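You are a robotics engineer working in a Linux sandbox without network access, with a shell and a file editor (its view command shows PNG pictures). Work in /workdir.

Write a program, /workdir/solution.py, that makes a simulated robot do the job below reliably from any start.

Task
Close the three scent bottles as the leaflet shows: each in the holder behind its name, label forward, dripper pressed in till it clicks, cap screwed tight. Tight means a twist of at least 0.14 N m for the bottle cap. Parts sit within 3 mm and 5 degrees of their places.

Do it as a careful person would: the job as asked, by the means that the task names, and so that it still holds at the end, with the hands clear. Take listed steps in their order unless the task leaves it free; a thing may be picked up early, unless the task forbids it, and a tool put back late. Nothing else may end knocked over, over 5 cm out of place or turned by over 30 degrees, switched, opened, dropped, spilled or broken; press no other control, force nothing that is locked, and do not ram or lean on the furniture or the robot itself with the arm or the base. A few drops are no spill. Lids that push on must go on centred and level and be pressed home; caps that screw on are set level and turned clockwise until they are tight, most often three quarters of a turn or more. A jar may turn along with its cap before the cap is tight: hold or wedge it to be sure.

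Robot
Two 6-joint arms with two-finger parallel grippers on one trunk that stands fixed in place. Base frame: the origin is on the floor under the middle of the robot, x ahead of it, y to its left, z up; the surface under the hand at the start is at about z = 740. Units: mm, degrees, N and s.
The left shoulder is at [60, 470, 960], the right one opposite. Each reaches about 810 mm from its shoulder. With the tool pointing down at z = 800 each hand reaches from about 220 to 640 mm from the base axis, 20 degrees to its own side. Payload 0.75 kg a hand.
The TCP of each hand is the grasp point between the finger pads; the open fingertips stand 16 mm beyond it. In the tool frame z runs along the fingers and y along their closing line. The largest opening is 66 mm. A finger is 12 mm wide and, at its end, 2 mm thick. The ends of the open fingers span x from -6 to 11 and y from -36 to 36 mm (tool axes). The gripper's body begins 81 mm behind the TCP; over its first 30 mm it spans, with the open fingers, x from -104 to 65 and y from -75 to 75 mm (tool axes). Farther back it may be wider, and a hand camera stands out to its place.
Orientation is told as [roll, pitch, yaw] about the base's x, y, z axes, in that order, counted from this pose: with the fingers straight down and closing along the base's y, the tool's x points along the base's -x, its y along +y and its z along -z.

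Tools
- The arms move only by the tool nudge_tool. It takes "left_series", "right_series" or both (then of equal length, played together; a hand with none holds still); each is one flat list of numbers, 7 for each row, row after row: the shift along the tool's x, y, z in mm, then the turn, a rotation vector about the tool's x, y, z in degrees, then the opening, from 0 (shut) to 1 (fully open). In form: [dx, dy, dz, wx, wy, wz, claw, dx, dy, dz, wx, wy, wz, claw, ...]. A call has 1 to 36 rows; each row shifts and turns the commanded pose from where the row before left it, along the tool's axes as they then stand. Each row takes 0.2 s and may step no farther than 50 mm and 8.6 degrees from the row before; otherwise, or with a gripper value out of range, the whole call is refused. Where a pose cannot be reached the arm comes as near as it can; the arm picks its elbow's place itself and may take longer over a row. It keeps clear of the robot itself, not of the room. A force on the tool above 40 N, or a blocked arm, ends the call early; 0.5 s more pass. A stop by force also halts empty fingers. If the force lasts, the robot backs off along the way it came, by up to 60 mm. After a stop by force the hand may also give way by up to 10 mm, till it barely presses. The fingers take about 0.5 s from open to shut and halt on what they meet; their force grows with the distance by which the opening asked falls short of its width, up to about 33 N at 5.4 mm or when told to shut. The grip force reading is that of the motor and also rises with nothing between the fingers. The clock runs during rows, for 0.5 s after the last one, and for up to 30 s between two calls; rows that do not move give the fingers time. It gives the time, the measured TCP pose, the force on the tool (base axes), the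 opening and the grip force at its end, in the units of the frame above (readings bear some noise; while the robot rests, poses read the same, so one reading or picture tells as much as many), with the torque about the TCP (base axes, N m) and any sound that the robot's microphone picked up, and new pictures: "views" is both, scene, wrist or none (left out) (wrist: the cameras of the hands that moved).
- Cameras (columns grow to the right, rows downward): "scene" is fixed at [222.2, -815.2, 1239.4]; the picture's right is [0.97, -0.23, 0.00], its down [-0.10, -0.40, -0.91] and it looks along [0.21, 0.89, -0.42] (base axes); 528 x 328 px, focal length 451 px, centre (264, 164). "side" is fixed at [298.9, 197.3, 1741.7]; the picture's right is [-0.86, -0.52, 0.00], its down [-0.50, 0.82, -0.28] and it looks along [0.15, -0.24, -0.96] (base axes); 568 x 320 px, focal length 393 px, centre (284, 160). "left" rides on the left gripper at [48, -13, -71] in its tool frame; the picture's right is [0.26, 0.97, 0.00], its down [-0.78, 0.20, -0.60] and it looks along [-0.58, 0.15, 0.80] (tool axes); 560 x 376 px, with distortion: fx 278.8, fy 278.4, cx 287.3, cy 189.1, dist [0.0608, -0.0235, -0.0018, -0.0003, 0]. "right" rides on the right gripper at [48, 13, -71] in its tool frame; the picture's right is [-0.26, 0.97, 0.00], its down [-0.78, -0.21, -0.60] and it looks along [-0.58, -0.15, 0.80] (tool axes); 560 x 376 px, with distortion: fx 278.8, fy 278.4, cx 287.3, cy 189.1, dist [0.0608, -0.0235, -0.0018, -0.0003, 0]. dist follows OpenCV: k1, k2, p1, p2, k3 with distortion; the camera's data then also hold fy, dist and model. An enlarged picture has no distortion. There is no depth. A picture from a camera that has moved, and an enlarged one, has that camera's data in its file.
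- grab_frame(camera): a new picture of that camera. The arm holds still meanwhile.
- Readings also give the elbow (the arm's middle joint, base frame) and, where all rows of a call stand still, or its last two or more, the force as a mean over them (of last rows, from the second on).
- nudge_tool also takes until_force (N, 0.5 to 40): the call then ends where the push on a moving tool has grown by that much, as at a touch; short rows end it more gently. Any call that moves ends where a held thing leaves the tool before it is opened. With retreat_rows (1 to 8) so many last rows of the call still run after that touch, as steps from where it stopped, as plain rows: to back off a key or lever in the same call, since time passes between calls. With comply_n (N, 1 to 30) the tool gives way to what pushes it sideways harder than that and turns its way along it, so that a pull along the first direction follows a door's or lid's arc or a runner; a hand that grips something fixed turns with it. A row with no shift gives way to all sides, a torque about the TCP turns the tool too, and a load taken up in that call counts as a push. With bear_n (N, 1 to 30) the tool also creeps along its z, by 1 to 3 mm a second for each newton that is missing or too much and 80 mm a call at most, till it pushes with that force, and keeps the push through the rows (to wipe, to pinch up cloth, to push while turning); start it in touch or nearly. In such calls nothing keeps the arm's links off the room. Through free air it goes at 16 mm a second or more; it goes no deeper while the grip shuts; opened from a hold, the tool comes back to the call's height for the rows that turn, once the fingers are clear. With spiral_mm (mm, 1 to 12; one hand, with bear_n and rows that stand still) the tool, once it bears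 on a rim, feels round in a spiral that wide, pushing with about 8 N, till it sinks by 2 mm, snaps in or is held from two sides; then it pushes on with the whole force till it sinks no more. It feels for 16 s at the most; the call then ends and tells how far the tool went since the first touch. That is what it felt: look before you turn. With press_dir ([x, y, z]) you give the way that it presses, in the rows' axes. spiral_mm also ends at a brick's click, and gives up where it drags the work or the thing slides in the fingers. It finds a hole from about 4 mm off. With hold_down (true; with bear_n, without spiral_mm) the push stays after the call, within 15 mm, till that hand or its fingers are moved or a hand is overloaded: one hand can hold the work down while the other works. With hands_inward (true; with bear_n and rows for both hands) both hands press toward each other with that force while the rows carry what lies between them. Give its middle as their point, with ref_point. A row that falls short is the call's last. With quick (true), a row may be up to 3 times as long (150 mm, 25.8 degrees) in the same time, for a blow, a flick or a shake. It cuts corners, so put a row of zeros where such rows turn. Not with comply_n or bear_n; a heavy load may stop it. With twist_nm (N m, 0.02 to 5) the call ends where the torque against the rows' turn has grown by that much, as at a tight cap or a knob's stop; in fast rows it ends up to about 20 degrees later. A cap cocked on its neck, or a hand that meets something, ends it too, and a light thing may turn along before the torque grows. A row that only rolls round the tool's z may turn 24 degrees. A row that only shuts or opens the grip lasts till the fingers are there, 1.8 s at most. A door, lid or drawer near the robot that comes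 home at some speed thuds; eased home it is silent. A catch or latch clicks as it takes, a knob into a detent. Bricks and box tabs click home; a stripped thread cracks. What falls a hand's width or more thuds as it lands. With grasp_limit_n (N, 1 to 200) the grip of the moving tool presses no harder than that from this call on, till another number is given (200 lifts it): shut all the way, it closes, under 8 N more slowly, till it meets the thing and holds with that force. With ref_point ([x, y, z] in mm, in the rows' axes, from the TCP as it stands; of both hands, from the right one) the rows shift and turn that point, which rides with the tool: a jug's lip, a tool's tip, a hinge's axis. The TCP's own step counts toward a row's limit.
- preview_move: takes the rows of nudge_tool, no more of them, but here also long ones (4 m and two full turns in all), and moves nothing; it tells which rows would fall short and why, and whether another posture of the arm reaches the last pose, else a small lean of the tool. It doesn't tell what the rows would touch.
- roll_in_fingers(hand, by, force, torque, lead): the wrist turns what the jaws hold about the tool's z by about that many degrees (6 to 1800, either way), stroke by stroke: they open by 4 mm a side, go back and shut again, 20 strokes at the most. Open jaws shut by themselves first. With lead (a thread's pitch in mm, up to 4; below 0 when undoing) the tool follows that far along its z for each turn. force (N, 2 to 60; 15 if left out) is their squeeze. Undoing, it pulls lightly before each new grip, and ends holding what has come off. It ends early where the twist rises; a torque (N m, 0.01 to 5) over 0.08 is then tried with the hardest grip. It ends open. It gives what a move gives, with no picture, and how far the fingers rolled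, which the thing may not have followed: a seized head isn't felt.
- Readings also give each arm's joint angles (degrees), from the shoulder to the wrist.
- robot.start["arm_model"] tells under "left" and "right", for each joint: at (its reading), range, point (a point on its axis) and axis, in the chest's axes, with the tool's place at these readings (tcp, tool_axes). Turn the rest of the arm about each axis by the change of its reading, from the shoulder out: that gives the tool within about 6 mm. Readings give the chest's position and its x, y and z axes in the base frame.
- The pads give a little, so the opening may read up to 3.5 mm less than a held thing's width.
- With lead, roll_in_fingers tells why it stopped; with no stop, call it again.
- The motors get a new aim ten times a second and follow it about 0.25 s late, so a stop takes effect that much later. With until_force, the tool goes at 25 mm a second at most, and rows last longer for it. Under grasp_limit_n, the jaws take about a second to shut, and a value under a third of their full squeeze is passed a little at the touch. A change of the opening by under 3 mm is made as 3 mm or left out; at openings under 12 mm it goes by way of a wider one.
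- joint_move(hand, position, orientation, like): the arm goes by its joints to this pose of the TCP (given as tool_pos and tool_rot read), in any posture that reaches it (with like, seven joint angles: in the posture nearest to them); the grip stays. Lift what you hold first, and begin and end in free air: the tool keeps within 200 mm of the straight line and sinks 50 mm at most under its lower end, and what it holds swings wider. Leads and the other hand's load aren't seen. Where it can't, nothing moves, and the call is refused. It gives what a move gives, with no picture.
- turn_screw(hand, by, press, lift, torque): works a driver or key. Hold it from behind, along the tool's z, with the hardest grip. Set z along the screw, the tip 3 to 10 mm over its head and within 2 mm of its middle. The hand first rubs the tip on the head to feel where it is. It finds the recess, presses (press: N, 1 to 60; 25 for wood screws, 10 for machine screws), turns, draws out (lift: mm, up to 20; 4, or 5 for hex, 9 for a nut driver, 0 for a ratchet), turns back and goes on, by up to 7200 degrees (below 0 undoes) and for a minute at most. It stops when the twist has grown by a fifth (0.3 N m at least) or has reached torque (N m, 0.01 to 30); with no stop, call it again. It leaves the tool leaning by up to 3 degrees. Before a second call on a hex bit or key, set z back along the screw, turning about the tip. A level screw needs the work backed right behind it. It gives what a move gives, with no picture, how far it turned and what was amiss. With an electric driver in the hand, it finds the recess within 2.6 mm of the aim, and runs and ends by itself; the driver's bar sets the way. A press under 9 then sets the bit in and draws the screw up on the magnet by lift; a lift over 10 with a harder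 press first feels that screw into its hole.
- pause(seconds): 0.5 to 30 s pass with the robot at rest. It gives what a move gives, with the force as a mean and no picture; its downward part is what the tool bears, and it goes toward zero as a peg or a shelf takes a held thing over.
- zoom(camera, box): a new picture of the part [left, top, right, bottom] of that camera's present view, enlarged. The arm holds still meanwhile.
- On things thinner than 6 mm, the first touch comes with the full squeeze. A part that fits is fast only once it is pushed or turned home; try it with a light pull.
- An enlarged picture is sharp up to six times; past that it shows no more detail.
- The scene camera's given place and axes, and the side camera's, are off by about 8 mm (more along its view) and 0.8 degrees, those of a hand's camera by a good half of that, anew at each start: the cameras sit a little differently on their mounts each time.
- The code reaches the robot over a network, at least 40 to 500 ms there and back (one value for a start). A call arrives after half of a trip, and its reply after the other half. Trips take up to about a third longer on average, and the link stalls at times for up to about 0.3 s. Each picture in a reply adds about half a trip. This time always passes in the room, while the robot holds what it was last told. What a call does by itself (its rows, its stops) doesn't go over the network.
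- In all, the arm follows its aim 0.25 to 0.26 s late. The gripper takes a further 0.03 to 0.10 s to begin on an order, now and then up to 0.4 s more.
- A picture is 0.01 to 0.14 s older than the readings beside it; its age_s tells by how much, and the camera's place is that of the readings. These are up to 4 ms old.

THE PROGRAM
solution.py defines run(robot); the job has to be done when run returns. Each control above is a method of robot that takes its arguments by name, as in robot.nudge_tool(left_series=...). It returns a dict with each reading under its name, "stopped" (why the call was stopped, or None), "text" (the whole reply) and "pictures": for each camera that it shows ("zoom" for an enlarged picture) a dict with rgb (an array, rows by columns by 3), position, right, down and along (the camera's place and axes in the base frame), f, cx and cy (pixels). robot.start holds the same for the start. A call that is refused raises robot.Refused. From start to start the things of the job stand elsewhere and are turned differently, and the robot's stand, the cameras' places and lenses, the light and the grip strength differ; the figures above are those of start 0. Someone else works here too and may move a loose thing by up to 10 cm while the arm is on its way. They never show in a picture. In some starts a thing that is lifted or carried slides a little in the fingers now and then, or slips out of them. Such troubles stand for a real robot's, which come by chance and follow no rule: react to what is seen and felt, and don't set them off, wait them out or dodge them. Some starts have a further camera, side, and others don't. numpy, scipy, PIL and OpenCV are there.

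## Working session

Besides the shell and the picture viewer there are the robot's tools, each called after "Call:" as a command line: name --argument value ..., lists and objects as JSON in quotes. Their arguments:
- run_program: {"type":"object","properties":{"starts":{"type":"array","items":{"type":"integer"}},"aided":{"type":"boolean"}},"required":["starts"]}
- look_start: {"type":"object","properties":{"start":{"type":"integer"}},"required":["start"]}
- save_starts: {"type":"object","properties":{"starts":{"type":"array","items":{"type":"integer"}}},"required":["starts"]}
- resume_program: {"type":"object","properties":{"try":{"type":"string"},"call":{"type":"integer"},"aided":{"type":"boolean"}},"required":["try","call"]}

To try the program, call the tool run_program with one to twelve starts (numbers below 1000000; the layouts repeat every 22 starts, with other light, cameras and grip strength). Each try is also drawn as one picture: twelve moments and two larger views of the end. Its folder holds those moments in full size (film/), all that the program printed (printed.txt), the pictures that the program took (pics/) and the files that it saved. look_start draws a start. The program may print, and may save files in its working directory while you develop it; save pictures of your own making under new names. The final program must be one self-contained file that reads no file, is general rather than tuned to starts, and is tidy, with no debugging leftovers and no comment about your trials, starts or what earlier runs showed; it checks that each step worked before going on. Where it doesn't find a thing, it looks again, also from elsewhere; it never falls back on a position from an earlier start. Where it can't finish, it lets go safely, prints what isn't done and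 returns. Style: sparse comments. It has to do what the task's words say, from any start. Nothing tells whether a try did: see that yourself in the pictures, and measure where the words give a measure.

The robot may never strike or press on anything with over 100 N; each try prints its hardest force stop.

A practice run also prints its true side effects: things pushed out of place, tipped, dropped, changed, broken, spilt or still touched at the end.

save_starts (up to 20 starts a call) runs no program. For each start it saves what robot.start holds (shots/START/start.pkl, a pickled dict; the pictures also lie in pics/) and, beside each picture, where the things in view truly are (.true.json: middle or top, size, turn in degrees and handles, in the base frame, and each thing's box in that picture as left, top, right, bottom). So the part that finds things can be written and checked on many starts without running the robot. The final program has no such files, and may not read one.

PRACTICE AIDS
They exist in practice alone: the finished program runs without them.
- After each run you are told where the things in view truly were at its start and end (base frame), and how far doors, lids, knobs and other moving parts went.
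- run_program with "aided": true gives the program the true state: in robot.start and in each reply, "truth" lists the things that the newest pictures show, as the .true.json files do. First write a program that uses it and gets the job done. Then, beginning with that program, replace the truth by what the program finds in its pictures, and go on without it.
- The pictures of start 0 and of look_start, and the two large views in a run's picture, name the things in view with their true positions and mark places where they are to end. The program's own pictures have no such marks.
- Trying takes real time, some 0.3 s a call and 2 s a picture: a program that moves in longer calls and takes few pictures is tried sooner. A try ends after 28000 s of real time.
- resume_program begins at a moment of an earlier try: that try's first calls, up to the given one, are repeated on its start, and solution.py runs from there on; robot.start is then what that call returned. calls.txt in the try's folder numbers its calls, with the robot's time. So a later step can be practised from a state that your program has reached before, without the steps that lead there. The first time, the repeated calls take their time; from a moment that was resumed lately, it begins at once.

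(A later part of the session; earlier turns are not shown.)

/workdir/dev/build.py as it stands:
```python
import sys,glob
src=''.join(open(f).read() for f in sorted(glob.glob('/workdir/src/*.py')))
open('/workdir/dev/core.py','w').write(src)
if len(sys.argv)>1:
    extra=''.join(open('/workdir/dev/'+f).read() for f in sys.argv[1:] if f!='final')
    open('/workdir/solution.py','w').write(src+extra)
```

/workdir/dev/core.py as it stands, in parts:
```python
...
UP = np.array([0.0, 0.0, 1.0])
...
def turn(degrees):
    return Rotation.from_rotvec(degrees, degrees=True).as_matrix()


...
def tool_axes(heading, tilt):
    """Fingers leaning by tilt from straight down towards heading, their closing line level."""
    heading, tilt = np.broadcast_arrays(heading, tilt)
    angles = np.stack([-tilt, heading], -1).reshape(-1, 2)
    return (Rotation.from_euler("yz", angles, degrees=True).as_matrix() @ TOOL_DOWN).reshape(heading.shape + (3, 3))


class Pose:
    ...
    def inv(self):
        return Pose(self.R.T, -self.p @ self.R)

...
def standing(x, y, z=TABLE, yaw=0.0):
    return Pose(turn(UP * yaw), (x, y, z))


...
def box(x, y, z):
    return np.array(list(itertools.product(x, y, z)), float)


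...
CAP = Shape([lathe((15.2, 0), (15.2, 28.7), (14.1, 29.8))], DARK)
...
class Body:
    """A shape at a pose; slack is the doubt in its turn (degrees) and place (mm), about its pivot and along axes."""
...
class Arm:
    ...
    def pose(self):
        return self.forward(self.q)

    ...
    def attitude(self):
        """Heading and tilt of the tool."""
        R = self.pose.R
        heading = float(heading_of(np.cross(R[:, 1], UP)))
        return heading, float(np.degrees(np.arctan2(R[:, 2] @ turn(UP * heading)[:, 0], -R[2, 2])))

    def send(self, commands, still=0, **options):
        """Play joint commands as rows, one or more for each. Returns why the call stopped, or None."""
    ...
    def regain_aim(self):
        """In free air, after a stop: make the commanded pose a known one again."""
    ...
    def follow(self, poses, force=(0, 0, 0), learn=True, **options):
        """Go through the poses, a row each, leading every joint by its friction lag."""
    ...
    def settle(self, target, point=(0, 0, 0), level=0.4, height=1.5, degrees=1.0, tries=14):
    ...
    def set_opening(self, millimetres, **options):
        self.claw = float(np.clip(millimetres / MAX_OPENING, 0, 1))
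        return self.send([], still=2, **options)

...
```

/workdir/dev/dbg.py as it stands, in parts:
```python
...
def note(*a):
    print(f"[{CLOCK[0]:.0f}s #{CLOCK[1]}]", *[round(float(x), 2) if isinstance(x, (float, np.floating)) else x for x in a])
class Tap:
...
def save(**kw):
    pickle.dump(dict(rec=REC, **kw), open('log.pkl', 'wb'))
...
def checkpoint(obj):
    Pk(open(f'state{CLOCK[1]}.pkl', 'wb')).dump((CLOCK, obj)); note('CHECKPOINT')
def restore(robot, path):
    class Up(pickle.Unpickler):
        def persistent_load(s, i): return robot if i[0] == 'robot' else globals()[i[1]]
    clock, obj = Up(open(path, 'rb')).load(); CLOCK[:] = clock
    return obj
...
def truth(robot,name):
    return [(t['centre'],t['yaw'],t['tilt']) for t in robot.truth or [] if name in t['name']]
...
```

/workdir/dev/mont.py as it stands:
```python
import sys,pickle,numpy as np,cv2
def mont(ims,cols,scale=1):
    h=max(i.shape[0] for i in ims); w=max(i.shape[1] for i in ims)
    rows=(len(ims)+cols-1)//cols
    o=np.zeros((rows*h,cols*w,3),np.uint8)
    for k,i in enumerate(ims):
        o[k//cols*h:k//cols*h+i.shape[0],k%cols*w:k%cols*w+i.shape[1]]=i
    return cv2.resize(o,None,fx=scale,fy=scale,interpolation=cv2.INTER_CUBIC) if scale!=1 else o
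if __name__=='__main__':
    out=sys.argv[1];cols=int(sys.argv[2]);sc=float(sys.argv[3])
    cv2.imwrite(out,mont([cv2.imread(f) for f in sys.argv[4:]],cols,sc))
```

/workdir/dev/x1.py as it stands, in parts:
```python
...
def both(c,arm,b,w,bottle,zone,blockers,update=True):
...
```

```bash
cd /workdir && cat runs/013_start0/printed.txt; cd runs/013_start0; ls v*; python3 ../../dev/mont.py /tmp/m2.png 1 1.1 $(ls v*.jpg | sed -n '7p;9p;11p;$p')
```

```text
[387s #331] see [ 554.77 -215.24  741.5 ] yaw 0.00 lean [0. 0.] 0.91 115
[391s #334] see [ 554.25 -215.79  741.87] yaw 0.00 lean [0. 0.] 0.97 123
[403s #348] unsettled [-0.96 -0.49  0.1 ] [ 0.16 -0.27 -0.2 ]
[404s #350] see [ 554.22 -215.46  741.95] yaw 0.00 lean [0. 0.] 0.96 124
[408s #353] hand [ 555.2  -215.67  742.72] yaw -0.09 lean [-0.52 -0.32] moved [ 0.34 -0.35 -0.24] 0.96 82 [] grip 28.5 22.5
[410s #356] hand [ 552.87 -215.42  752.42] yaw -0.09 lean [ 0.19 -0.34] moved [-0.01 -0.05  0.03] 0.99 84 [] grip 28.5 22.5
[410s #356] rooms {-60: -37, -55: -29, -50: -21, -45: -13, -40: -5, -35: 3, -30: 11, -25: 19, -20: 26, -15: 33, -10: 40, -5: 47, 0: 52, 5: 57, 10: 51, 15: 47, 20: 43, 25: 39, 30: 37, 35: 36, 40: 36, 45: 37, 50: 39, 55: 43, 60: 47, 65: 51, 70: 57, 75: 52, 80: 47, 85: 40, 90: 33, 95: 26, 100: 19, 105: 11, 110: 3, 115: -5, 120: -13, 125: -21, 130: -29, 135: -37}
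[423s #363] both [  1.52  -0.27 113.26] [ 538.38 -106.05  861.98] yaw 57.65 lean [-0.13  0.23] moved [ 0.13  0.06 -0.14] 0.95 132 [ 536.89 -105.7   748.72] yaw 0.31 lean [-0.02 -0.04] 0.7 grip 28.5 22.3
[430s #371] settled 8 [-0.32 -0.26 -0.14] [ 0.27 -0.22  0.21]
[433s #375] both [  0.03   0.07 111.58] [ 537.   -105.76  860.37] yaw 57.61 lean [0.2  0.47] moved [-0.03 -0.26 -0.11] 0.91 130 [ 536.9  -105.74  748.79] yaw 0.51 lean [ 0.03 -0.04] 0.72 grip 28.5 22.8
[435s #376] down 100 [0.48 0.26 1.9 ] [ 0.22 -0.09  0.24] [1.4 1.5 3.5] [-0.14  0.25  0.17]
[437s #377] down 92 [-0.31 -0.07 -0.32] [0.13 0.08 0.1 ] [2.1 1.  4.1] [-0.17  0.28  0.15]
[438s #378] down 86 [-0.9  -0.92 -2.93] [-0.07  0.19  0.03] [0.4 1.3 6.1] [-0.22  0.22  0.18]
[441s #382] both [ 0.37 -0.31 88.78] [ 537.81 -105.53  837.72] yaw 57.75 lean [-0.12  1.73] moved [-0.14 -0.89  0.  ] 0.84 114 [ 537.25 -105.19  748.94] yaw 0.19 lean [ 0.12 -0.02] 0.8 grip 28.5 22.4
[443s #383] down 82 [-1.94 -1.7  -6.73] [-0.7   0.2   0.34] [ 6.6  3.4 14.3] [-0.19  0.32  0.2 ]
[446s #387] both [ 0.57 -0.16 88.8 ] [ 538.72 -105.09  837.67] yaw 57.43 lean [-0.06  1.7 ] moved [-0.25 -1.06  0.15] 0.88 111 [ 537.89 -105.    748.87] yaw 0.26 lean [0.17 0.05] 0.8 grip 28.5 22.3
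[448s #388] down 78 [ -3.01  -1.77 -10.76] [-0.83  0.64  0.36] [ 9.   2.5 14.7] [-0.15  0.36  0.23]
[450s #392] both [ 0.78 -0.15 88.81] [ 539.53 -105.09  837.73] yaw 57.50 lean [-0.45  1.83] moved [-0.36 -1.14  0.2 ] 0.82 112 [ 538.44 -105.03  748.93] yaw 0.37 lean [0.19 0.06] 0.85 grip 28.5 22.4
[450s #392] CHECKPOINT
[452s #393] turn 0 70 None [-0.65 -1.69 88.09] 70.6 [13.3  8.4  1.2] [0.03 0.31 0.12] [-0.05 -1.42  0.89 -0.51 -0.45  0.28]
[454s #394] turn 0 55 None [-0.61 -1.9  88.14] 55.4 [12.9  7.2  1.5] [-0.12  0.28  0.09] [ 0.24 -1.32  0.66 -1.   -0.29  0.83]
[456s #395] turn 0 40 None [-0.75 -1.5  87.79] 39.8 [13.   7.1  1.1] [-0.08  0.23  0.03] [ 0.19 -1.24  0.33 -0.46  0.27  0.27]
[458s #396] turn 0 25 None [ 0.13 -0.26 87.39] 24.8 [-7.5 -8.7  3. ] [ 0.22 -0.31  0.04] [ 0.24  0.7   0.4  -0.44 -0.13  0.73]
[460s #397] turn 0 10 None [-0.08 -0.14 87.04] 9.5 [-7.5 -9.1  4.3] [ 0.19 -0.25  0.15] [ 0.33  0.84  0.1  -0.29  0.17  0.67]
[461s #398] turn 0 -5 None [-0.35  0.18 87.14] -5.7 [ -8.4 -10.4   4.3] [ 0.16 -0.17  0.12] [0.32 0.88 0.13 0.1  0.01 0.43]
[464s #402] both [-0.22 -0.23 88.03] [ 537.15 -105.8   836.76] yaw -33.12 lean [-2.43 -0.07] moved [ 0.55 -0.19  0.81] 0.77 105 [ 537.36 -105.3   748.73] yaw -0.06 lean [ 0.01 -0.18] 0.8 grip 28.2 21.5
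[471s #407] settled 2 [-0.22  0.04  0.42] [-0.01 -0.   -0.09]
[476s #409] turn 1 70 None [-0.45 -0.92 86.58] 70.6 [13.3  8.   1.6] [-0.02  0.31  0.13] [-0.   -1.48  1.03 -0.84 -0.52  0.44]
[478s #410] turn 1 55 None [-0.77 -0.74 86.17] 55.2 [13.2  7.4  1.2] [-0.08  0.35  0.08] [ 0.03 -1.38  0.68 -0.59 -0.08  0.26]
[479s #411] turn 1 40 None [-1.07 -1.05 86.25] 39.9 [13.   8.1  0.9] [-0.04  0.21  0.03] [ 0.18 -1.38  0.78 -0.61 -0.36  0.43]
[482s #412] turn 1 25 None [-0.54  0.48 85.81] 24.8 [-8.6 -8.4  4. ] [ 0.12 -0.17  0.06] [ 0.07  0.81  0.21 -0.05  0.23  0.28]
[483s #413] turn 1 10 None [-0.89  0.36 85.49] 9.5 [-8.6 -8.6  4.6] [ 0.16 -0.11  0.09] [ 0.17  0.98 -0.12  0.07  0.45  0.17]
[485s #414] turn 1 -5 None [-1.04  0.96 85.35] -5.6 [ -8.9 -11.    4.4] [ 0.15 -0.23  0.13] [ 0.23  0.78  0.4   0.01 -0.14  0.53]
[487s #418] both [-0.19 -0.03 87.14] [ 536.97 -105.12  835.79] yaw -33.03 lean [-0.53 -0.1 ] moved [ 1.09 -0.28  1.65] 0.86 98 [ 537.18 -104.85  748.66] yaw 0.11 lean [-0.01 -0.16] 0.75 grip 28.8 23.0
[494s #422] settled 1 [-0.34 -0.59 -0.11] [ 0.04  0.16 -0.19]
[498s #424] turn 2 70 None [-0.29 -1.12 85.39] 70.4 [14.8  7.6  2.4] [-0.07  0.34  0.14] [-0.02 -1.43  0.89 -0.76 -0.32  0.32]
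[500s #425] turn 2 55 None [-0.57 -1.61 85.55] 55.3 [14.2  7.6  1.6] [-0.08  0.29  0.1 ] [ 0.23 -1.28  0.57 -1.06 -0.13  0.8 ]
[502s #426] turn 2 40 None [-0.96 -1.08 85.36] 40.0 [12.6  8.1  0.4] [-0.1   0.24  0.03] [ 0.17 -1.41  0.78 -0.51 -0.33  0.43]
[504s #427] turn 2 25 None [-0.14 -0.52 84.72] 24.7 [-8.1 -7.9  4.3] [ 0.13 -0.35  0.07] [ 0.19  0.8   0.32 -0.16  0.11  0.38]
[506s #428] turn 2 10 None [-0.45 -0.31 84.55] 9.4 [-9.  -9.6  5.7] [ 0.01 -0.21  0.1 ] [ 0.14  1.03 -0.16  0.49  0.51 -0.15]
[507s #429] turn 2 -5 None [-0.34 -0.06 84.42] -5.6 [ -9.4 -10.8   4.3] [ 0.05 -0.09  0.19] [0.23 0.94 0.05 0.54 0.23 0.25]
[510s #433] both [-0.34 -0.23 86.4 ] [ 536.79 -105.87  835.01] yaw -32.80 lean [-1.14 -0.05] moved [ 0.27 -0.12  1.81] 0.81 98 [ 537.21 -105.32  748.62] yaw -0.11 lean [-0.05 -0.21] 0.84 grip 27.9 21.0
[517s #438] settled 2 [ 0.21 -0.52  1.66] [ 0.01 -0.04 -0.41]
[522s #440] turn 3 70 None [-0.36 -0.73 82.49] 70.3 [13.6  8.6  0.7] [0.02 0.28 0.12] [-0.11 -1.43  0.98 -0.52 -0.37 -0.11]
[524s #441] turn 3 55 None [-0.56 -0.63 82.15] 55.2 [13.   8.4 -0.2] [-0.09  0.25  0.09] [ 0.07 -1.5   0.93 -0.65 -0.35  0.32]
[526s #442] turn 3 40 None [-0.96 -0.28 82.07] 40.0 [12.8  7.7  1. ] [-0.2   0.31  0.04] [ 0.02 -1.42  0.79 -0.18 -0.2   0.15]
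[528s #443] turn 3 25 None [-1.11 -0.24 81.68] 24.7 [-7.6 -7.7  4.9] [ 0.16 -0.31  0.08] [ 0.15  0.92  0.11 -0.26  0.41  0.33]
[529s #444] turn 3 10 None [-0.98  0.61 81.46] 9.3 [-8.6 -8.   5.1] [ 0.2  -0.12  0.1 ] [-0.    0.72  0.49  0.49 -0.06 -0.23]
[531s #445] turn 3 -5 None [-0.65  0.82 81.4 ] -5.3 [-8.1 -9.5  5.1] [ 0.13 -0.27  0.12] [ 0.31  0.75  0.57 -0.11  0.02  0.94]
[534s #449] both [-0.04 -0.07 85.28] [ 537.34 -105.21  833.9 ] yaw -32.61 lean [-0.45 -0.13] moved [ 1.05 -0.24  3.7 ] 0.89 90 [ 537.39 -104.87  748.62] yaw 0.17 lean [-0.01 -0.18] 0.76 grip 29.1 22.9
[539s #452] settled 0 [-0.3   0.03 -0.59] [0.02 0.15 0.08]
[544s #454] turn 4 70 None [-0.4   0.06 81.9 ] 70.5 [11.7  7.5  1.5] [0.12 0.33 0.12] [-0.18 -1.72  1.56 -0.33 -0.9  -0.22]
[546s #455] turn 4 55 None [-0.43  0.18 81.78] 55.3 [12.3  8.1  1. ] [-0.11  0.34  0.08] [-0.09 -1.53  1.05 -0.27 -0.3   0.06]
[547s #456] turn 4 40 None [-0.69  0.01 81.75] 40.0 [ 9.6  5.5 -0.6] [-0.02  0.12  0.06] [ 0.09 -1.5   0.95 -0.49 -0.3   0.37]
[549s #457] turn 4 25 None [-1.05  0.27 81.49] 24.6 [-8.5 -8.4  5.2] [ 0.11 -0.08  0.02] [ 0.05  0.78  0.52 -0.08 -0.03  0.12]
[551s #458] turn 4 10 None [-1.08  0.5  81.31] 9.4 [-8.9 -9.4  5.8] [ 0.09 -0.06  0.11] [ 0.06  0.94  0.1   0.41  0.42 -0.15]
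[552s #459] turn 4 -5 None [-0.97  0.75 81.07] -6.0 [-4.3 -7.4  4. ] [ 0.24 -0.27  0.18] [ 0.18  0.72  0.59  0.24 -0.15 -0.01]
[555s #463] both [-0.33  0.07 84.57] [ 536.44 -105.21  833.19] yaw -33.30 lean [-1.09 -0.09] moved [ 0.57 -0.25  3.33] 0.9 88 [ 536.89 -105.04  748.62] yaw 0.03 lean [-0.08 -0.16] 0.83 grip 27.9 22.3
[562s #467] settled 1 [ 0.16 -0.78  0.32] [ 0.07 -0.27 -0.04]
[565s #469] turn 5 70 None [-1.05  0.02 81.01] 70.5 [14.8  8.9  0.3] [0.08 0.23 0.13] [-0.24 -1.28  0.69 -0.49 -0.06  0.15]
[567s #470] turn 5 55 None [-0.65 -0.08 80.65] 55.3 [13.1  8.4  1.2] [-0.15  0.37  0.15] [-0.07 -1.66  1.34 -0.17 -0.76 -0.03]
[569s #471] turn 5 40 None [-0.74  0.12 80.36] 40.0 [14.2  9.1 -0.7] [-0.08  0.2   0.05] [ 0.01 -1.74  1.47 -0.14 -0.96  0.07]
[570s #472] turn 5 25 None [-0.77  0.16 80.31] 24.7 [-7.1 -8.2  4.8] [ 0.13 -0.15  0.06] [ 0.07  0.87  0.42 -0.02  0.15  0.18]
[572s #473] turn 5 10 None [-0.9   0.09 80.07] 9.4 [-8.7 -9.4  4.8] [ 0.21 -0.24  0.1 ] [ 0.17  0.82  0.5  -0.02 -0.06  0.28]
[574s #474] turn 5 -5 None [-0.75  0.36 79.87] -5.9 [-7.7 -9.9  4.3] [ 0.18 -0.16  0.16] [ 0.22  0.73  0.68  0.23 -0.27  0.22]
[576s #478] both [-0.21  0.12 83.65] [ 536.54 -105.67  832.22] yaw -33.36 lean [-1.07  0.04] moved [ 0.34 -0.15  3.61] 0.9 89 [ 536.89 -105.54  748.57] yaw 0.34 lean [-0.1  -0.18] 0.86 grip 29.1 22.8
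[582s #481] settled 0 [-0.75 -0.51 -0.1 ] [-0.19  0.19  0.16]
[587s #483] turn 6 70 None [-0.06  0.28 80.22] 70.6 [14.6  7.7  0.5] [0.07 0.28 0.16] [-0.24 -1.64  1.32 -0.23 -0.48 -0.03]
[589s #484] turn 6 55 None [-0.33 -0.2  80.16] 55.2 [13.5  8.3  0.4] [-0.1   0.26  0.09] [-0.05 -1.61  1.27 -0.18 -0.63 -0.09]
[591s #485] turn 6 40 None [-0.4   0.18 80.02] 39.9 [13.8  8.2 -0.4] [-0.19  0.21  0.04] [-0.14 -1.67  1.31  0.52 -0.66 -0.47]
[592s #486] turn 6 25 None [-0.74 -0.47 79.87] 24.6 [-8.4 -8.6  4.8] [ 0.06 -0.17  0.08] [ 0.16  0.74  0.75 -0.3  -0.3   0.39]
[594s #487] turn 6 10 None [-0.87  0.15 79.53] 9.2 [-7.5 -9.9  3.5] [ 0.14 -0.19  0.11] [ 0.02  0.65  0.77  0.42 -0.36 -0.13]
[596s #488] turn 6 -5 None [-0.62  0.23 79.15] -6.0 [-7.  -9.8  3.7] [ 0.16 -0.32  0.12] [ 0.27  0.49  1.18 -0.07 -0.68  0.52]
[598s #492] both [-0.52  0.07 82.05] [ 536.47 -105.61  830.81] yaw -33.46 lean [-1.9   0.21] moved [ 0.1  -0.14  2.84] 0.86 91 [ 537.08 -105.46  748.75] yaw 0.33 lean [-0.07 -0.15] 0.74 grip 27.9 23.1
[606s #497] settled 2 [-1.03 -0.12 -0.9 ] [-0.01 -0.02 -0.31]
[607s #498] CHECKPOINT
v0331.jpg
v0334.jpg
v0350.jpg
v0353.jpg
v0356.jpg
v0363.jpg
v0375.jpg
v0382.jpg
v0387.jpg
v0392.jpg
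v0402.jpg
v0418.jpg
v0433.jpg
v0449.jpg
v0463.jpg
v0478.jpg
v0492.jpg
```

View /tmp/m2.png

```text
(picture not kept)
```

```bash
cd /workdir
cat > dev/t7.py <<'EOF'
def run(robot):
    robot=Tap(robot);c=restore(robot,'/workdir/runs/013_start0/state498.pkl');L,R=c.arms
    try:
        arm,w=R,L; bot=c.B[2]; bot.pose=standing(537.2,-105.2,748.7)
        d=Body(CAP,standing(554,-215,740));TH=28;h=85;h1=-10
        def goal(z,h):
            G=Pose(np.eye(3),bot.pose(UP*z))
            T=Pose(tool_axes(h,TH),(0,0,0)); Rb=T.R@arm.grasp.R
            fix=turn(np.degrees(np.cross(Rb[:,2],UP))); TR=fix@T.R
            return Pose(TR,G.p-TR@arm.grasp.p)
        zone=bot.pose(box((-25,25),(-25,25),(55,145)))
        blockers=[c.B[0]]
        arm.grasp=arm.pose.inv()@standing(537.2,-105.2,748.7+82)
        tight=0
        for stroke in range(5):
            z=(bot.pose.inv()@arm.pose@arm.grasp).p[2]
            for a in np.arange(h,h1+5,-9):
                st=arm.follow([goal(z-.3,x) for x in a-np.arange(1,4)*3],(0,0,-3),learn=False,twist_nm=0.25)
                P=bot.pose.inv()@arm.pose@arm.grasp;z=P.p[2]
                note('turn',stroke,a-9,st,P.p,round(arm.attitude[0],1),arm.force,arm.torque,arm.command-arm.q)
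                if st or arm.torque[2]>0.45 or arm.torque[2]<-0.3: tight=1;break
            both(c,arm,d,w,bot,zone,blockers,False);note(truth(robot,'bottle cap'))
            if tight: break
            arm.send([arm.q.copy()]);arm.set_opening(46)
            arm.follow([goal(z,x) for x in np.linspace(a-9,h,14)[1:]]);arm.settle(goal(z,h),arm.grasp.p,1,1.5,1.5,4)
            arm.set_opening(0)
        checkpoint(c)
        note(robot.truth)
    except Exception: traceback.print_exc(file=__import__('sys').stdout)
    save()
EOF
python3 dev/build.py dbg.py x1.py t7.py
```

```text
(no output)
```

Call:
resume_program --try "013_start0" --call 498 --aided true

```text
start 0: the program ran to its end; ended at 640 s after 27 calls; force stops 0; side effects: sb cap1 is still touched; picture: runs/014_start0/film.png
truly, at the start (base frame, mm): spearmint scent bottle middle [539.0, 193.0, 788.0], turned -77.0 degrees; eucalyptus scent bottle middle [631.0, 71.0, 788.0], turned -12.0 degrees; rosemary scent bottle middle [351.0, 125.0, 788.0], turned -63.0 degrees; dripper middle [405.0, -26.0, 752.0], turned -77.0 degrees; bottle cap middle [388.0, -213.0, 755.0], turned 76.0 degrees; dripper middle [344.0, -68.0, 752.0], turned 115.0 degrees; bottle cap middle [554.0, -212.0, 755.0], turned 72.0 degrees; dripper middle [489.0, -237.0, 752.0], turned 102.0 degrees; bottle cap middle [507.0, -283.0, 755.0], turned 104.0 degrees; foot cup middle [448.0, -410.0, 752.0], turned -86.0 degrees; square tube middle [618.0, -330.0, 790.0], turned -87.0 degrees
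truly, at the end (base frame, mm): spearmint scent bottle middle [538.0, 42.0, 796.0], turned -89.0 degrees; eucalyptus scent bottle middle [631.0, 71.0, 788.0], turned -12.0 degrees; rosemary scent bottle middle [538.0, -102.0, 796.0], turned -92.0 degrees; dripper middle [405.0, -26.0, 752.0], turned -77.0 degrees; bottle cap middle [388.0, -213.0, 755.0], turned 76.0 degrees; dripper middle [344.0, -68.0, 752.0], turned 115.0 degrees; bottle cap middle [538.0, -102.0, 845.0], turned 127.0 degrees; dripper middle [538.0, -102.0, 844.0], turned 110.0 degrees; bottle cap middle [507.0, -283.0, 755.0], turned 104.0 degrees; square tube middle [618.0, -330.0, 790.0], turned -87.0 degrees; pattern screen middle [543.0, -395.0, 750.0], turned -96.0 degrees; notched rail middle [423.0, 355.0, 750.0], turned -90.0 degrees; scent bottle leaflet middle [819.0, 77.0, 873.0], turned -85.0 degrees; foot cup middle [448.0, -410.0, 752.0], turned -86.0 degrees; notched rail middle [475.0, 355.0, 750.0], turned -90.0 degrees; light slat middle [448.0, 478.0, 749.0], turned 0.0 degrees
] yaw -0.06 lean [-0.09 -0.11] 0.74 grip 28.2 20.0
[640s #525] [([388.0, -213.0, 755.0], 76.0, 0), ([538.0, -102.0, 845.0], 127.0, 0), ([507.0, -283.0, 755.0], 104.0, 0)]
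[640s #525] CHECKPOINT
[640s #525] [{'name': 'spearmint scent bottle', 'centre': [538.0, 42.0, 796.0], 'size': [40.0, 40.0, 96.0], 'yaw': -89.0, 'tilt': 0, 'foot_top_z': [748.0, 844.0]}, {'name': 'eucalyptus scent bottle', 'centre': [631.0, 71.0, 788.0], 'size': [40.0, 40.0, 96.0], 'yaw': -12.0, 'tilt': 0, 'foot_top_z': [740.0, 836.0]}, {'name': 'rosemary scent bottle', 'centre': [538.0, -102.0, 796.0], 'size': [40.0, 40.0, 96.0], 'yaw': -92.0, 'tilt': 0, 'foot_top_z': [748.0, 844.0]}, {'name': 'dripper', 'centre': [405.0, -26.0, 752.0], 'size': [21.0, 21.0, 24.0], 'yaw': -77.0, 'tilt': 0, 'foot_top_z': [740.0, 764.0]}, {'name': 'bottle cap', 'centre': [388.0, -213.0, 755.0], 'size': [30.0, 30.0, 30.0], 'yaw': 76.0, 'tilt': 0, 'foot_top_z': [740.0, 770.0]}, {'name': 'dripper', 'centre': [344.0, -68.0, 752.0], 'size': [21.0, 21.0, 24.0], 'yaw': 115.0, 'tilt': 0, 'foot_top_z': [740.0, 764.0]}, {'name': 'bottle cap', 'centre': [538.0, -102.0, 845.0], 'size': [30.0, 30.0, 30.0], 'yaw': 127.0, 'tilt': 0, 'foot_top_z': [829.0, 860.0]}, {'name': 'dripper', 'centre': [538.0, -102.0, 844.0], 'size': [21.0, 21.0, 24.0], 'yaw': 110.0, 'tilt': 0, 'foot_top_z': [832.0, 856.0]}, {'name': 'bottle cap', 'centre': [507.0, -283.0, 755.0], 'size': [30.0, 30.0, 30.0], 'yaw': 104.0, 'tilt': 0, 'foot_top_z': [740.0, 770.0]}, {'name': 'square tube', 'centre': [618.0, -330.0, 790.0], 'size': [50.0, 50.0, 100.0], 'yaw': -87.0, 'tilt': 0, 'foot_top_z': [740.0, 840.0]}, {'name': 'pattern screen', 'centre': [543.0, -395.0, 750.0], 'size': [42.0, 42.0, 20.0], 'yaw': -96.0, 'tilt': 0, 'foot_top_z': [740.0, 760.0]}, {'name': 'notched rail', 'centre': [423.0, 355.0, 750.0], 'size': [128.0, 10.0, 20.0], 'yaw': -90.0, 'tilt': 0, 'foot_top_z': [740.0, 760.0]}, {'name': 'scent bottle leaflet', 'centre': [819.0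, 77.0, 873.0], 'size': [420.0, 193.0, 265.0], 'yaw': -85.0, 'tilt': 0, 'foot_top_z': [740.0, 1005.0]}, {'name': 'foot cup', 'centre': [448.0, -410.0, 752.0], 'size': [58.0, 58.0, 25.0], 'yaw': -86.0, 'tilt': 0, 'foot_top_z': [740.0, 765.0]}, {'name': 'notched rail', 'centre': [475.0, 355.0, 750.0], 'size': [128.0, 10.0, 20.0], 'yaw': -90.0, 'tilt': 0, 'foot_top_z': [740.0, 760.0]}, {'name': 'light slat', 'centre': [448.0, 478.0, 749.0], 'size': [88.0, 11.0, 18.0], 'yaw': 0.0, 'tilt': 0, 'foot_top_z': [740.0, 758.0]}]
```

```bash
cd /workdir && grep -v "'name'" runs/014_start0/printed.txt
```

```text
[609s #499] turn 0 76 None [-0.65  0.58 81.76] 75.9 [14.4  7.6  0.1] [0.06 0.35 0.14] [-0.3  -1.62  0.86 -0.21 -0.18 -0.61]
[610s #500] turn 0 67 None [-0.8   0.17 81.55] 66.9 [ 5.2  2.6 -2. ] [ 0.19 -0.24 -0.07] [-0.22 -1.59  0.74 -0.08 -0.15 -0.52]
[612s #501] turn 0 58 None [-0.65  0.26 81.44] 58.1 [13.5  6.9 -0.3] [-0.04  0.43  0.12] [-0.14 -1.81  1.2   0.12 -0.71 -0.47]
[613s #502] turn 0 49 None [-0.49  0.46 81.38] 48.9 [13.7  7.7  0.3] [-0.16  0.3   0.08] [-0.09 -1.75  0.97  0.03 -0.37 -0.32]
[614s #503] turn 0 40 None [-0.54  0.63 81.29] 39.8 [12.9  8.1 -0.3] [-0.23  0.31  0.05] [-0.04 -1.82  1.09  0.01 -0.55 -0.27]
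[616s #504] turn 0 31 None [-1.53  0.19 81.44] 30.7 [-5.  -5.1  3.3] [ 0.14 -0.12  0.05] [-0.09  0.72  0.44  0.22 -0.17 -0.27]
[617s #505] turn 0 22 None [-1.85  0.36 81.38] 21.8 [-6.6 -5.4  2.7] [ 0.21 -0.22  0.13] [-0.13  0.6   0.65  0.27 -0.53  0.08]
[618s #506] turn 0 13 None [-1.62  0.6  81.06] 12.9 [-9.3 -9.7  2.8] [ 0.31 -0.15  0.26] [-0.08  0.5   0.73  0.19 -0.54  0.48]
[620s #507] turn 0 4 None [-1.68  0.79 80.75] 3.7 [ -8.8 -11.    2.7] [ 0.22 -0.11  0.28] [-0.07  0.44  0.81  0.23 -0.64  0.53]
[621s #508] turn 0 -5 None [-3.31  1.48 80.45] -5.6 [-10.2 -13.    4.2] [ 0.18 -0.15  0.16] [-0.05  0.48  0.86 -0.24 -0.86  0.53]
[623s #512] both [-0.17  0.29 80.69] [ 537.51 -104.43  829.56] yaw -91.05 lean [-1.66  0.6 ] moved [ 3.64 -0.74  0.4 ] 0.91 91 [ 537.63 -104.6   748.87] yaw -0.59 lean [ 0.04 -0.09] 0.76 grip 27.9 19.5
[623s #512] [([388.0, -213.0, 755.0], 76.0, 0), ([538.0, -101.0, 845.0], 133.0, 0), ([507.0, -283.0, 755.0], 104.0, 0)]
[630s #516] settled 1 [ 1.01 -0.53 -0.55] [-0.04 -0.25 -0.15]
[634s #518] turn 1 76 None [-0.54 -0.05 81.04] 77.1 [16.2  8.7  0.2] [-0.01  0.16  0.36] [-0.23 -1.83  1.26 -0.12 -0.73  0.55]
[635s #519] turn 1 67 None [-1.06 -0.97 80.92] 67.6 [14.2  6.6 -0.2] [-0.06  0.24  0.24] [-0.23 -1.69  1.12  0.44 -0.84 -0.28]
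[636s #520] turn 1 58 None [-1.44 -0.73 80.51] 58.6 [12.8  5.3 -0.7] [-0.04  0.31  0.27] [-0.01 -1.69  0.9  -0.31 -0.73  0.45]
[637s #521] turn 1 49 None [-1.06 -0.72 80.08] 50.4 [12.2  5.9 -0.6] [-0.05  0.39  0.59] [-0.11 -1.74  1.02  0.37 -0.77  1.15]
[640s #525] both [-0.37  0.25 81.85] [ 536.94 -104.94  830.46] yaw -34.93 lean [-0.81  1.04] moved [0.99 0.99 1.68] 0.92 105 [ 537.44 -105.03  748.6 ] yaw -0.06 lean [-0.09 -0.11] 0.74 grip 28.2 20.0
[640s #525] [([388.0, -213.0, 755.0], 76.0, 0), ([538.0, -102.0, 845.0], 127.0, 0), ([507.0, -283.0, 755.0], 104.0, 0)]
[640s #525] CHECKPOINT
```

```bash
cd /workdir && cat > dev/t7.py <<'EOF'
def run(robot):
    robot=Tap(robot);c=restore(robot,'/workdir/runs/014_start0/state525.pkl');L,R=c.arms
    try:
        arm,w=R,L; bot=c.B[2]; bot.pose=standing(537.2,-105.2,748.7)
        d=Body(CAP,standing(554,-215,740));TH=28;h=80;h1=-10
        def goal(z,h):
            G=Pose(np.eye(3),bot.pose(UP*z))
            T=Pose(tool_axes(h,TH),(0,0,0)); Rb=T.R@arm.grasp.R
            fix=turn(np.degrees(np.cross(Rb[:,2],UP))); TR=fix@T.R
            return Pose(TR,G.p-TR@arm.grasp.p)
        zone=bot.pose(box((-25,25),(-25,25),(55,145)))
        blockers=[c.B[0]]
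        z=81
        def tell(*a):
            note(*a,(bot.pose.inv()@arm.pose@arm.grasp).p,round(arm.attitude[0],1),arm.force,arm.torque,'spin',arm.torque@arm.pose.R[:,2],'lag',(arm.command-arm.q)[3:],arm.opening,arm.grip,[t[1] for t in truth(robot,'bottle cap') if t[0][2]>800],[t[1] for t in truth(robot,'rosemary')])
        for stroke,(grip,tw) in enumerate(((25,.15),(25,.3),(200,.3),(200,.5),(200,None),(200,0))):
            a=arm.attitude[0]
            arm.send([arm.q.copy()]);arm.set_opening(46);arm.regain_aim()
            arm.follow([goal(z,x) for x in np.linspace(a,h,14)[1:]]);arm.settle(goal(z,h),arm.grasp.p,1,1.5,1.5,4)
            arm.set_opening(0,grasp_limit_n=grip);tell('shut')
            if tw==0:
                for a in np.arange(h,h1+5,-9):
                    st=arm.follow([goal(z,x) for x in a-np.arange(1,4)*3],(0,0,-3),learn=False);tell('step',st)
            else:
                st=arm.follow([goal(z,x) for x in np.arange(h-3,h1,-3)],(0,0,-3),learn=False,**({'twist_nm':tw} if tw else {}))
                tell('turn',grip,tw,st)
            both(c,arm,d,w,bot,zone,blockers,False);tell('after')
    except Exception: traceback.print_exc(file=__import__('sys').stdout)
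    save()
EOF
python3 dev/build.py dbg.py x1.py t7.py
```

```text
(no output)
```

Call:
resume_program --try "014_start0" --call 525 --aided true

```text
start 0: the program ran to its end; ended at 758 s after 82 calls; force stops 1, the hardest at 40 N; side effects: sb cap1 is still touched; picture: runs/015_start0/film.png
truly, at the start (base frame, mm): spearmint scent bottle middle [539.0, 193.0, 788.0], turned -77.0 degrees; eucalyptus scent bottle middle [631.0, 71.0, 788.0], turned -12.0 degrees; rosemary scent bottle middle [351.0, 125.0, 788.0], turned -63.0 degrees; dripper middle [405.0, -26.0, 752.0], turned -77.0 degrees; bottle cap middle [388.0, -213.0, 755.0], turned 76.0 degrees; dripper middle [344.0, -68.0, 752.0], turned 115.0 degrees; bottle cap middle [554.0, -212.0, 755.0], turned 72.0 degrees; dripper middle [489.0, -237.0, 752.0], turned 102.0 degrees; bottle cap middle [507.0, -283.0, 755.0], turned 104.0 degrees; foot cup middle [448.0, -410.0, 752.0], turned -86.0 degrees; square tube middle [618.0, -330.0, 790.0], turned -87.0 degrees
truly, at the end (base frame, mm): spearmint scent bottle middle [538.0, 42.0, 796.0], turned -89.0 degrees; eucalyptus scent bottle middle [631.0, 71.0, 788.0], turned -12.0 degrees; rosemary scent bottle middle [541.0, -99.0, 798.0], turned -90.0 degrees; dripper middle [405.0, -26.0, 752.0], turned -77.0 degrees; bottle cap middle [388.0, -213.0, 755.0], turned 76.0 degrees; dripper middle [344.0, -68.0, 752.0], turned 115.0 degrees; bottle cap middle [544.0, -96.0, 847.0], turned 129.0 degrees; bottle cap middle [507.0, -283.0, 755.0], turned 104.0 degrees; square tube middle [618.0, -330.0, 790.0], turned -87.0 degrees; pattern screen middle [543.0, -395.0, 750.0], turned -96.0 degrees; notched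 rail middle [423.0, 355.0, 750.0], turned -90.0 degrees; foot cup middle [448.0, -410.0, 752.0], turned -86.0 degrees; notched rail middle [475.0, 355.0, 750.0], turned -90.0 degrees; scent bottle leaflet middle [819.0, 77.0, 873.0], turned -85.0 degrees; light slat middle [448.0, 478.0, 749.0], turned 0.0 degrees
 -64.85 lean [-1.42  0.38] moved [-0.87 -0.29  0.61] 0.31 114 [ 538.65 -103.53  748.72] yaw -0.07 lean [-0.01  0.05] 0.32 grip 17.1 32.7
[733s #587] after [-10.31   0.17  77.66] 20.5 [-4.4 -0.7  7.1] [-0.38  0.22 -0.02] spin -0.11 lag [-0.19  0.09  0.26] 17.1 32.7 [129.0] [-90.0]
[740s #592] settled 1 [0.91 0.25 1.8 ] [ 0.29 -0.25 -0.33]
[742s #593] shut [-1.    0.19 79.3 ] 80.4 [-11.2  -6.6  -0.4] [-0.06 -0.15 -0.03] spin -0.05 lag [ 0.21 -0.14 -0.03] 28.8 33.3 [130.0] [-89.0]
[743s #594] step None [-0.85 -1.39 79.06] 72.5 [14.3  7.7  3.6] [0.01 0.28 0.42] spin -0.25 lag [-0.48 -0.26  1.5 ] 28.8 33.1 [127.0] [-92.0]
[744s #595] step None [-1.9  -2.2  78.48] 63.1 [10.7  7.9  3.3] [-0.04  0.22  0.21] spin -0.11 lag [-0.75 -0.03  1.46] 28.2 32.4 [127.0] [-92.0]
[746s #596] step None [-1.91 -1.9  78.23] 54.5 [11.6  7.1  2.6] [-0.01  0.34  0.51] spin -0.33 lag [-0.26 -0.36  1.68] 27.6 32.6 [127.0] [-92.0]
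[747s #597] step None [-3.11 -3.16 77.99] 45.2 [10.1  4.9  2.9] [0.03 0.46 0.52] spin -0.31 lag [ 0.14 -0.35  1.33] 27.9 33.1 [127.0] [-92.0]
[748s #598] step None [-4.15 -2.3  77.9 ] 35.6 [5.9 4.1 4.2] [-0.14  0.37  0.1 ] spin -0.04 lag [-0.61 -0.47  1.29] 27.6 32.9 [127.0] [-91.0]
[749s #599] step None [-4.12 -0.17 78.44] 26.8 [-14.4 -10.4   7.2] [ 0.28 -0.11  0.39] spin -0.26 lag [-0.49  0.09  1.39] 26.4 33.3 [128.0] [-91.0]
[751s #600] step None [-9.46  1.02 76.77] 17.2 [-19.9 -14.1  10. ] [ 0.12 -0.02  0.07] spin -0.01 lag [-0.77 -0.18  0.75] 18.0 33.0 [129.0] [-90.0]
[752s #601] TEXT nudge_tool ['stopped in row 3 (right hand): the held thing left the tool; the commanded pose is now the measured one']
[752s #601] step stopped in row 3 (right hand): the held thing left the tool; the commanded pose is now the measured one [-13.36   0.36  68.51] 8.7 [3.8 3.9 2.8] [-0.28  0.18 -0.11] spin -0.01 lag [0. 0. 0.] 0.0 22.3 [129.0] [-90.0]
[754s #602] step None [-13.32   1.22  70.62] -1.6 [-21.7 -15.7  -4.9] [0.37 0.04 0.06] spin 0.11 lag [-1.23  0.23  0.06] 0.0 22.9 [129.0] [-90.0]
[755s #603] step None [-13.59   1.94  71.07] -10.8 [-21.  -16.6  -5.6] [0.31 0.08 0.07] spin 0.06 lag [-0.98 -0.14 -0.23] 0.0 22.9 [129.0] [-90.0]
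[757s #607] both [-14.66   0.23  72.77] [ 524.4  -103.35  821.46] yaw -96.11 lean [0.09 0.27] moved [ 0.6  -0.24  1.65] 0.31 99 [ 538.96 -103.75  748.68] yaw -0.09 lean [0.08 0.12] 0.36 grip 0.0 23.0
[757s #607] after [-13.4    2.09  71.11] -10.8 [-19.  -15.6  -5.3] [0.33 0.05 0.08] spin 0.07 lag [-0.88 -0.15 -0.29] 0.0 23.0 [129.0] [-90.0]
```

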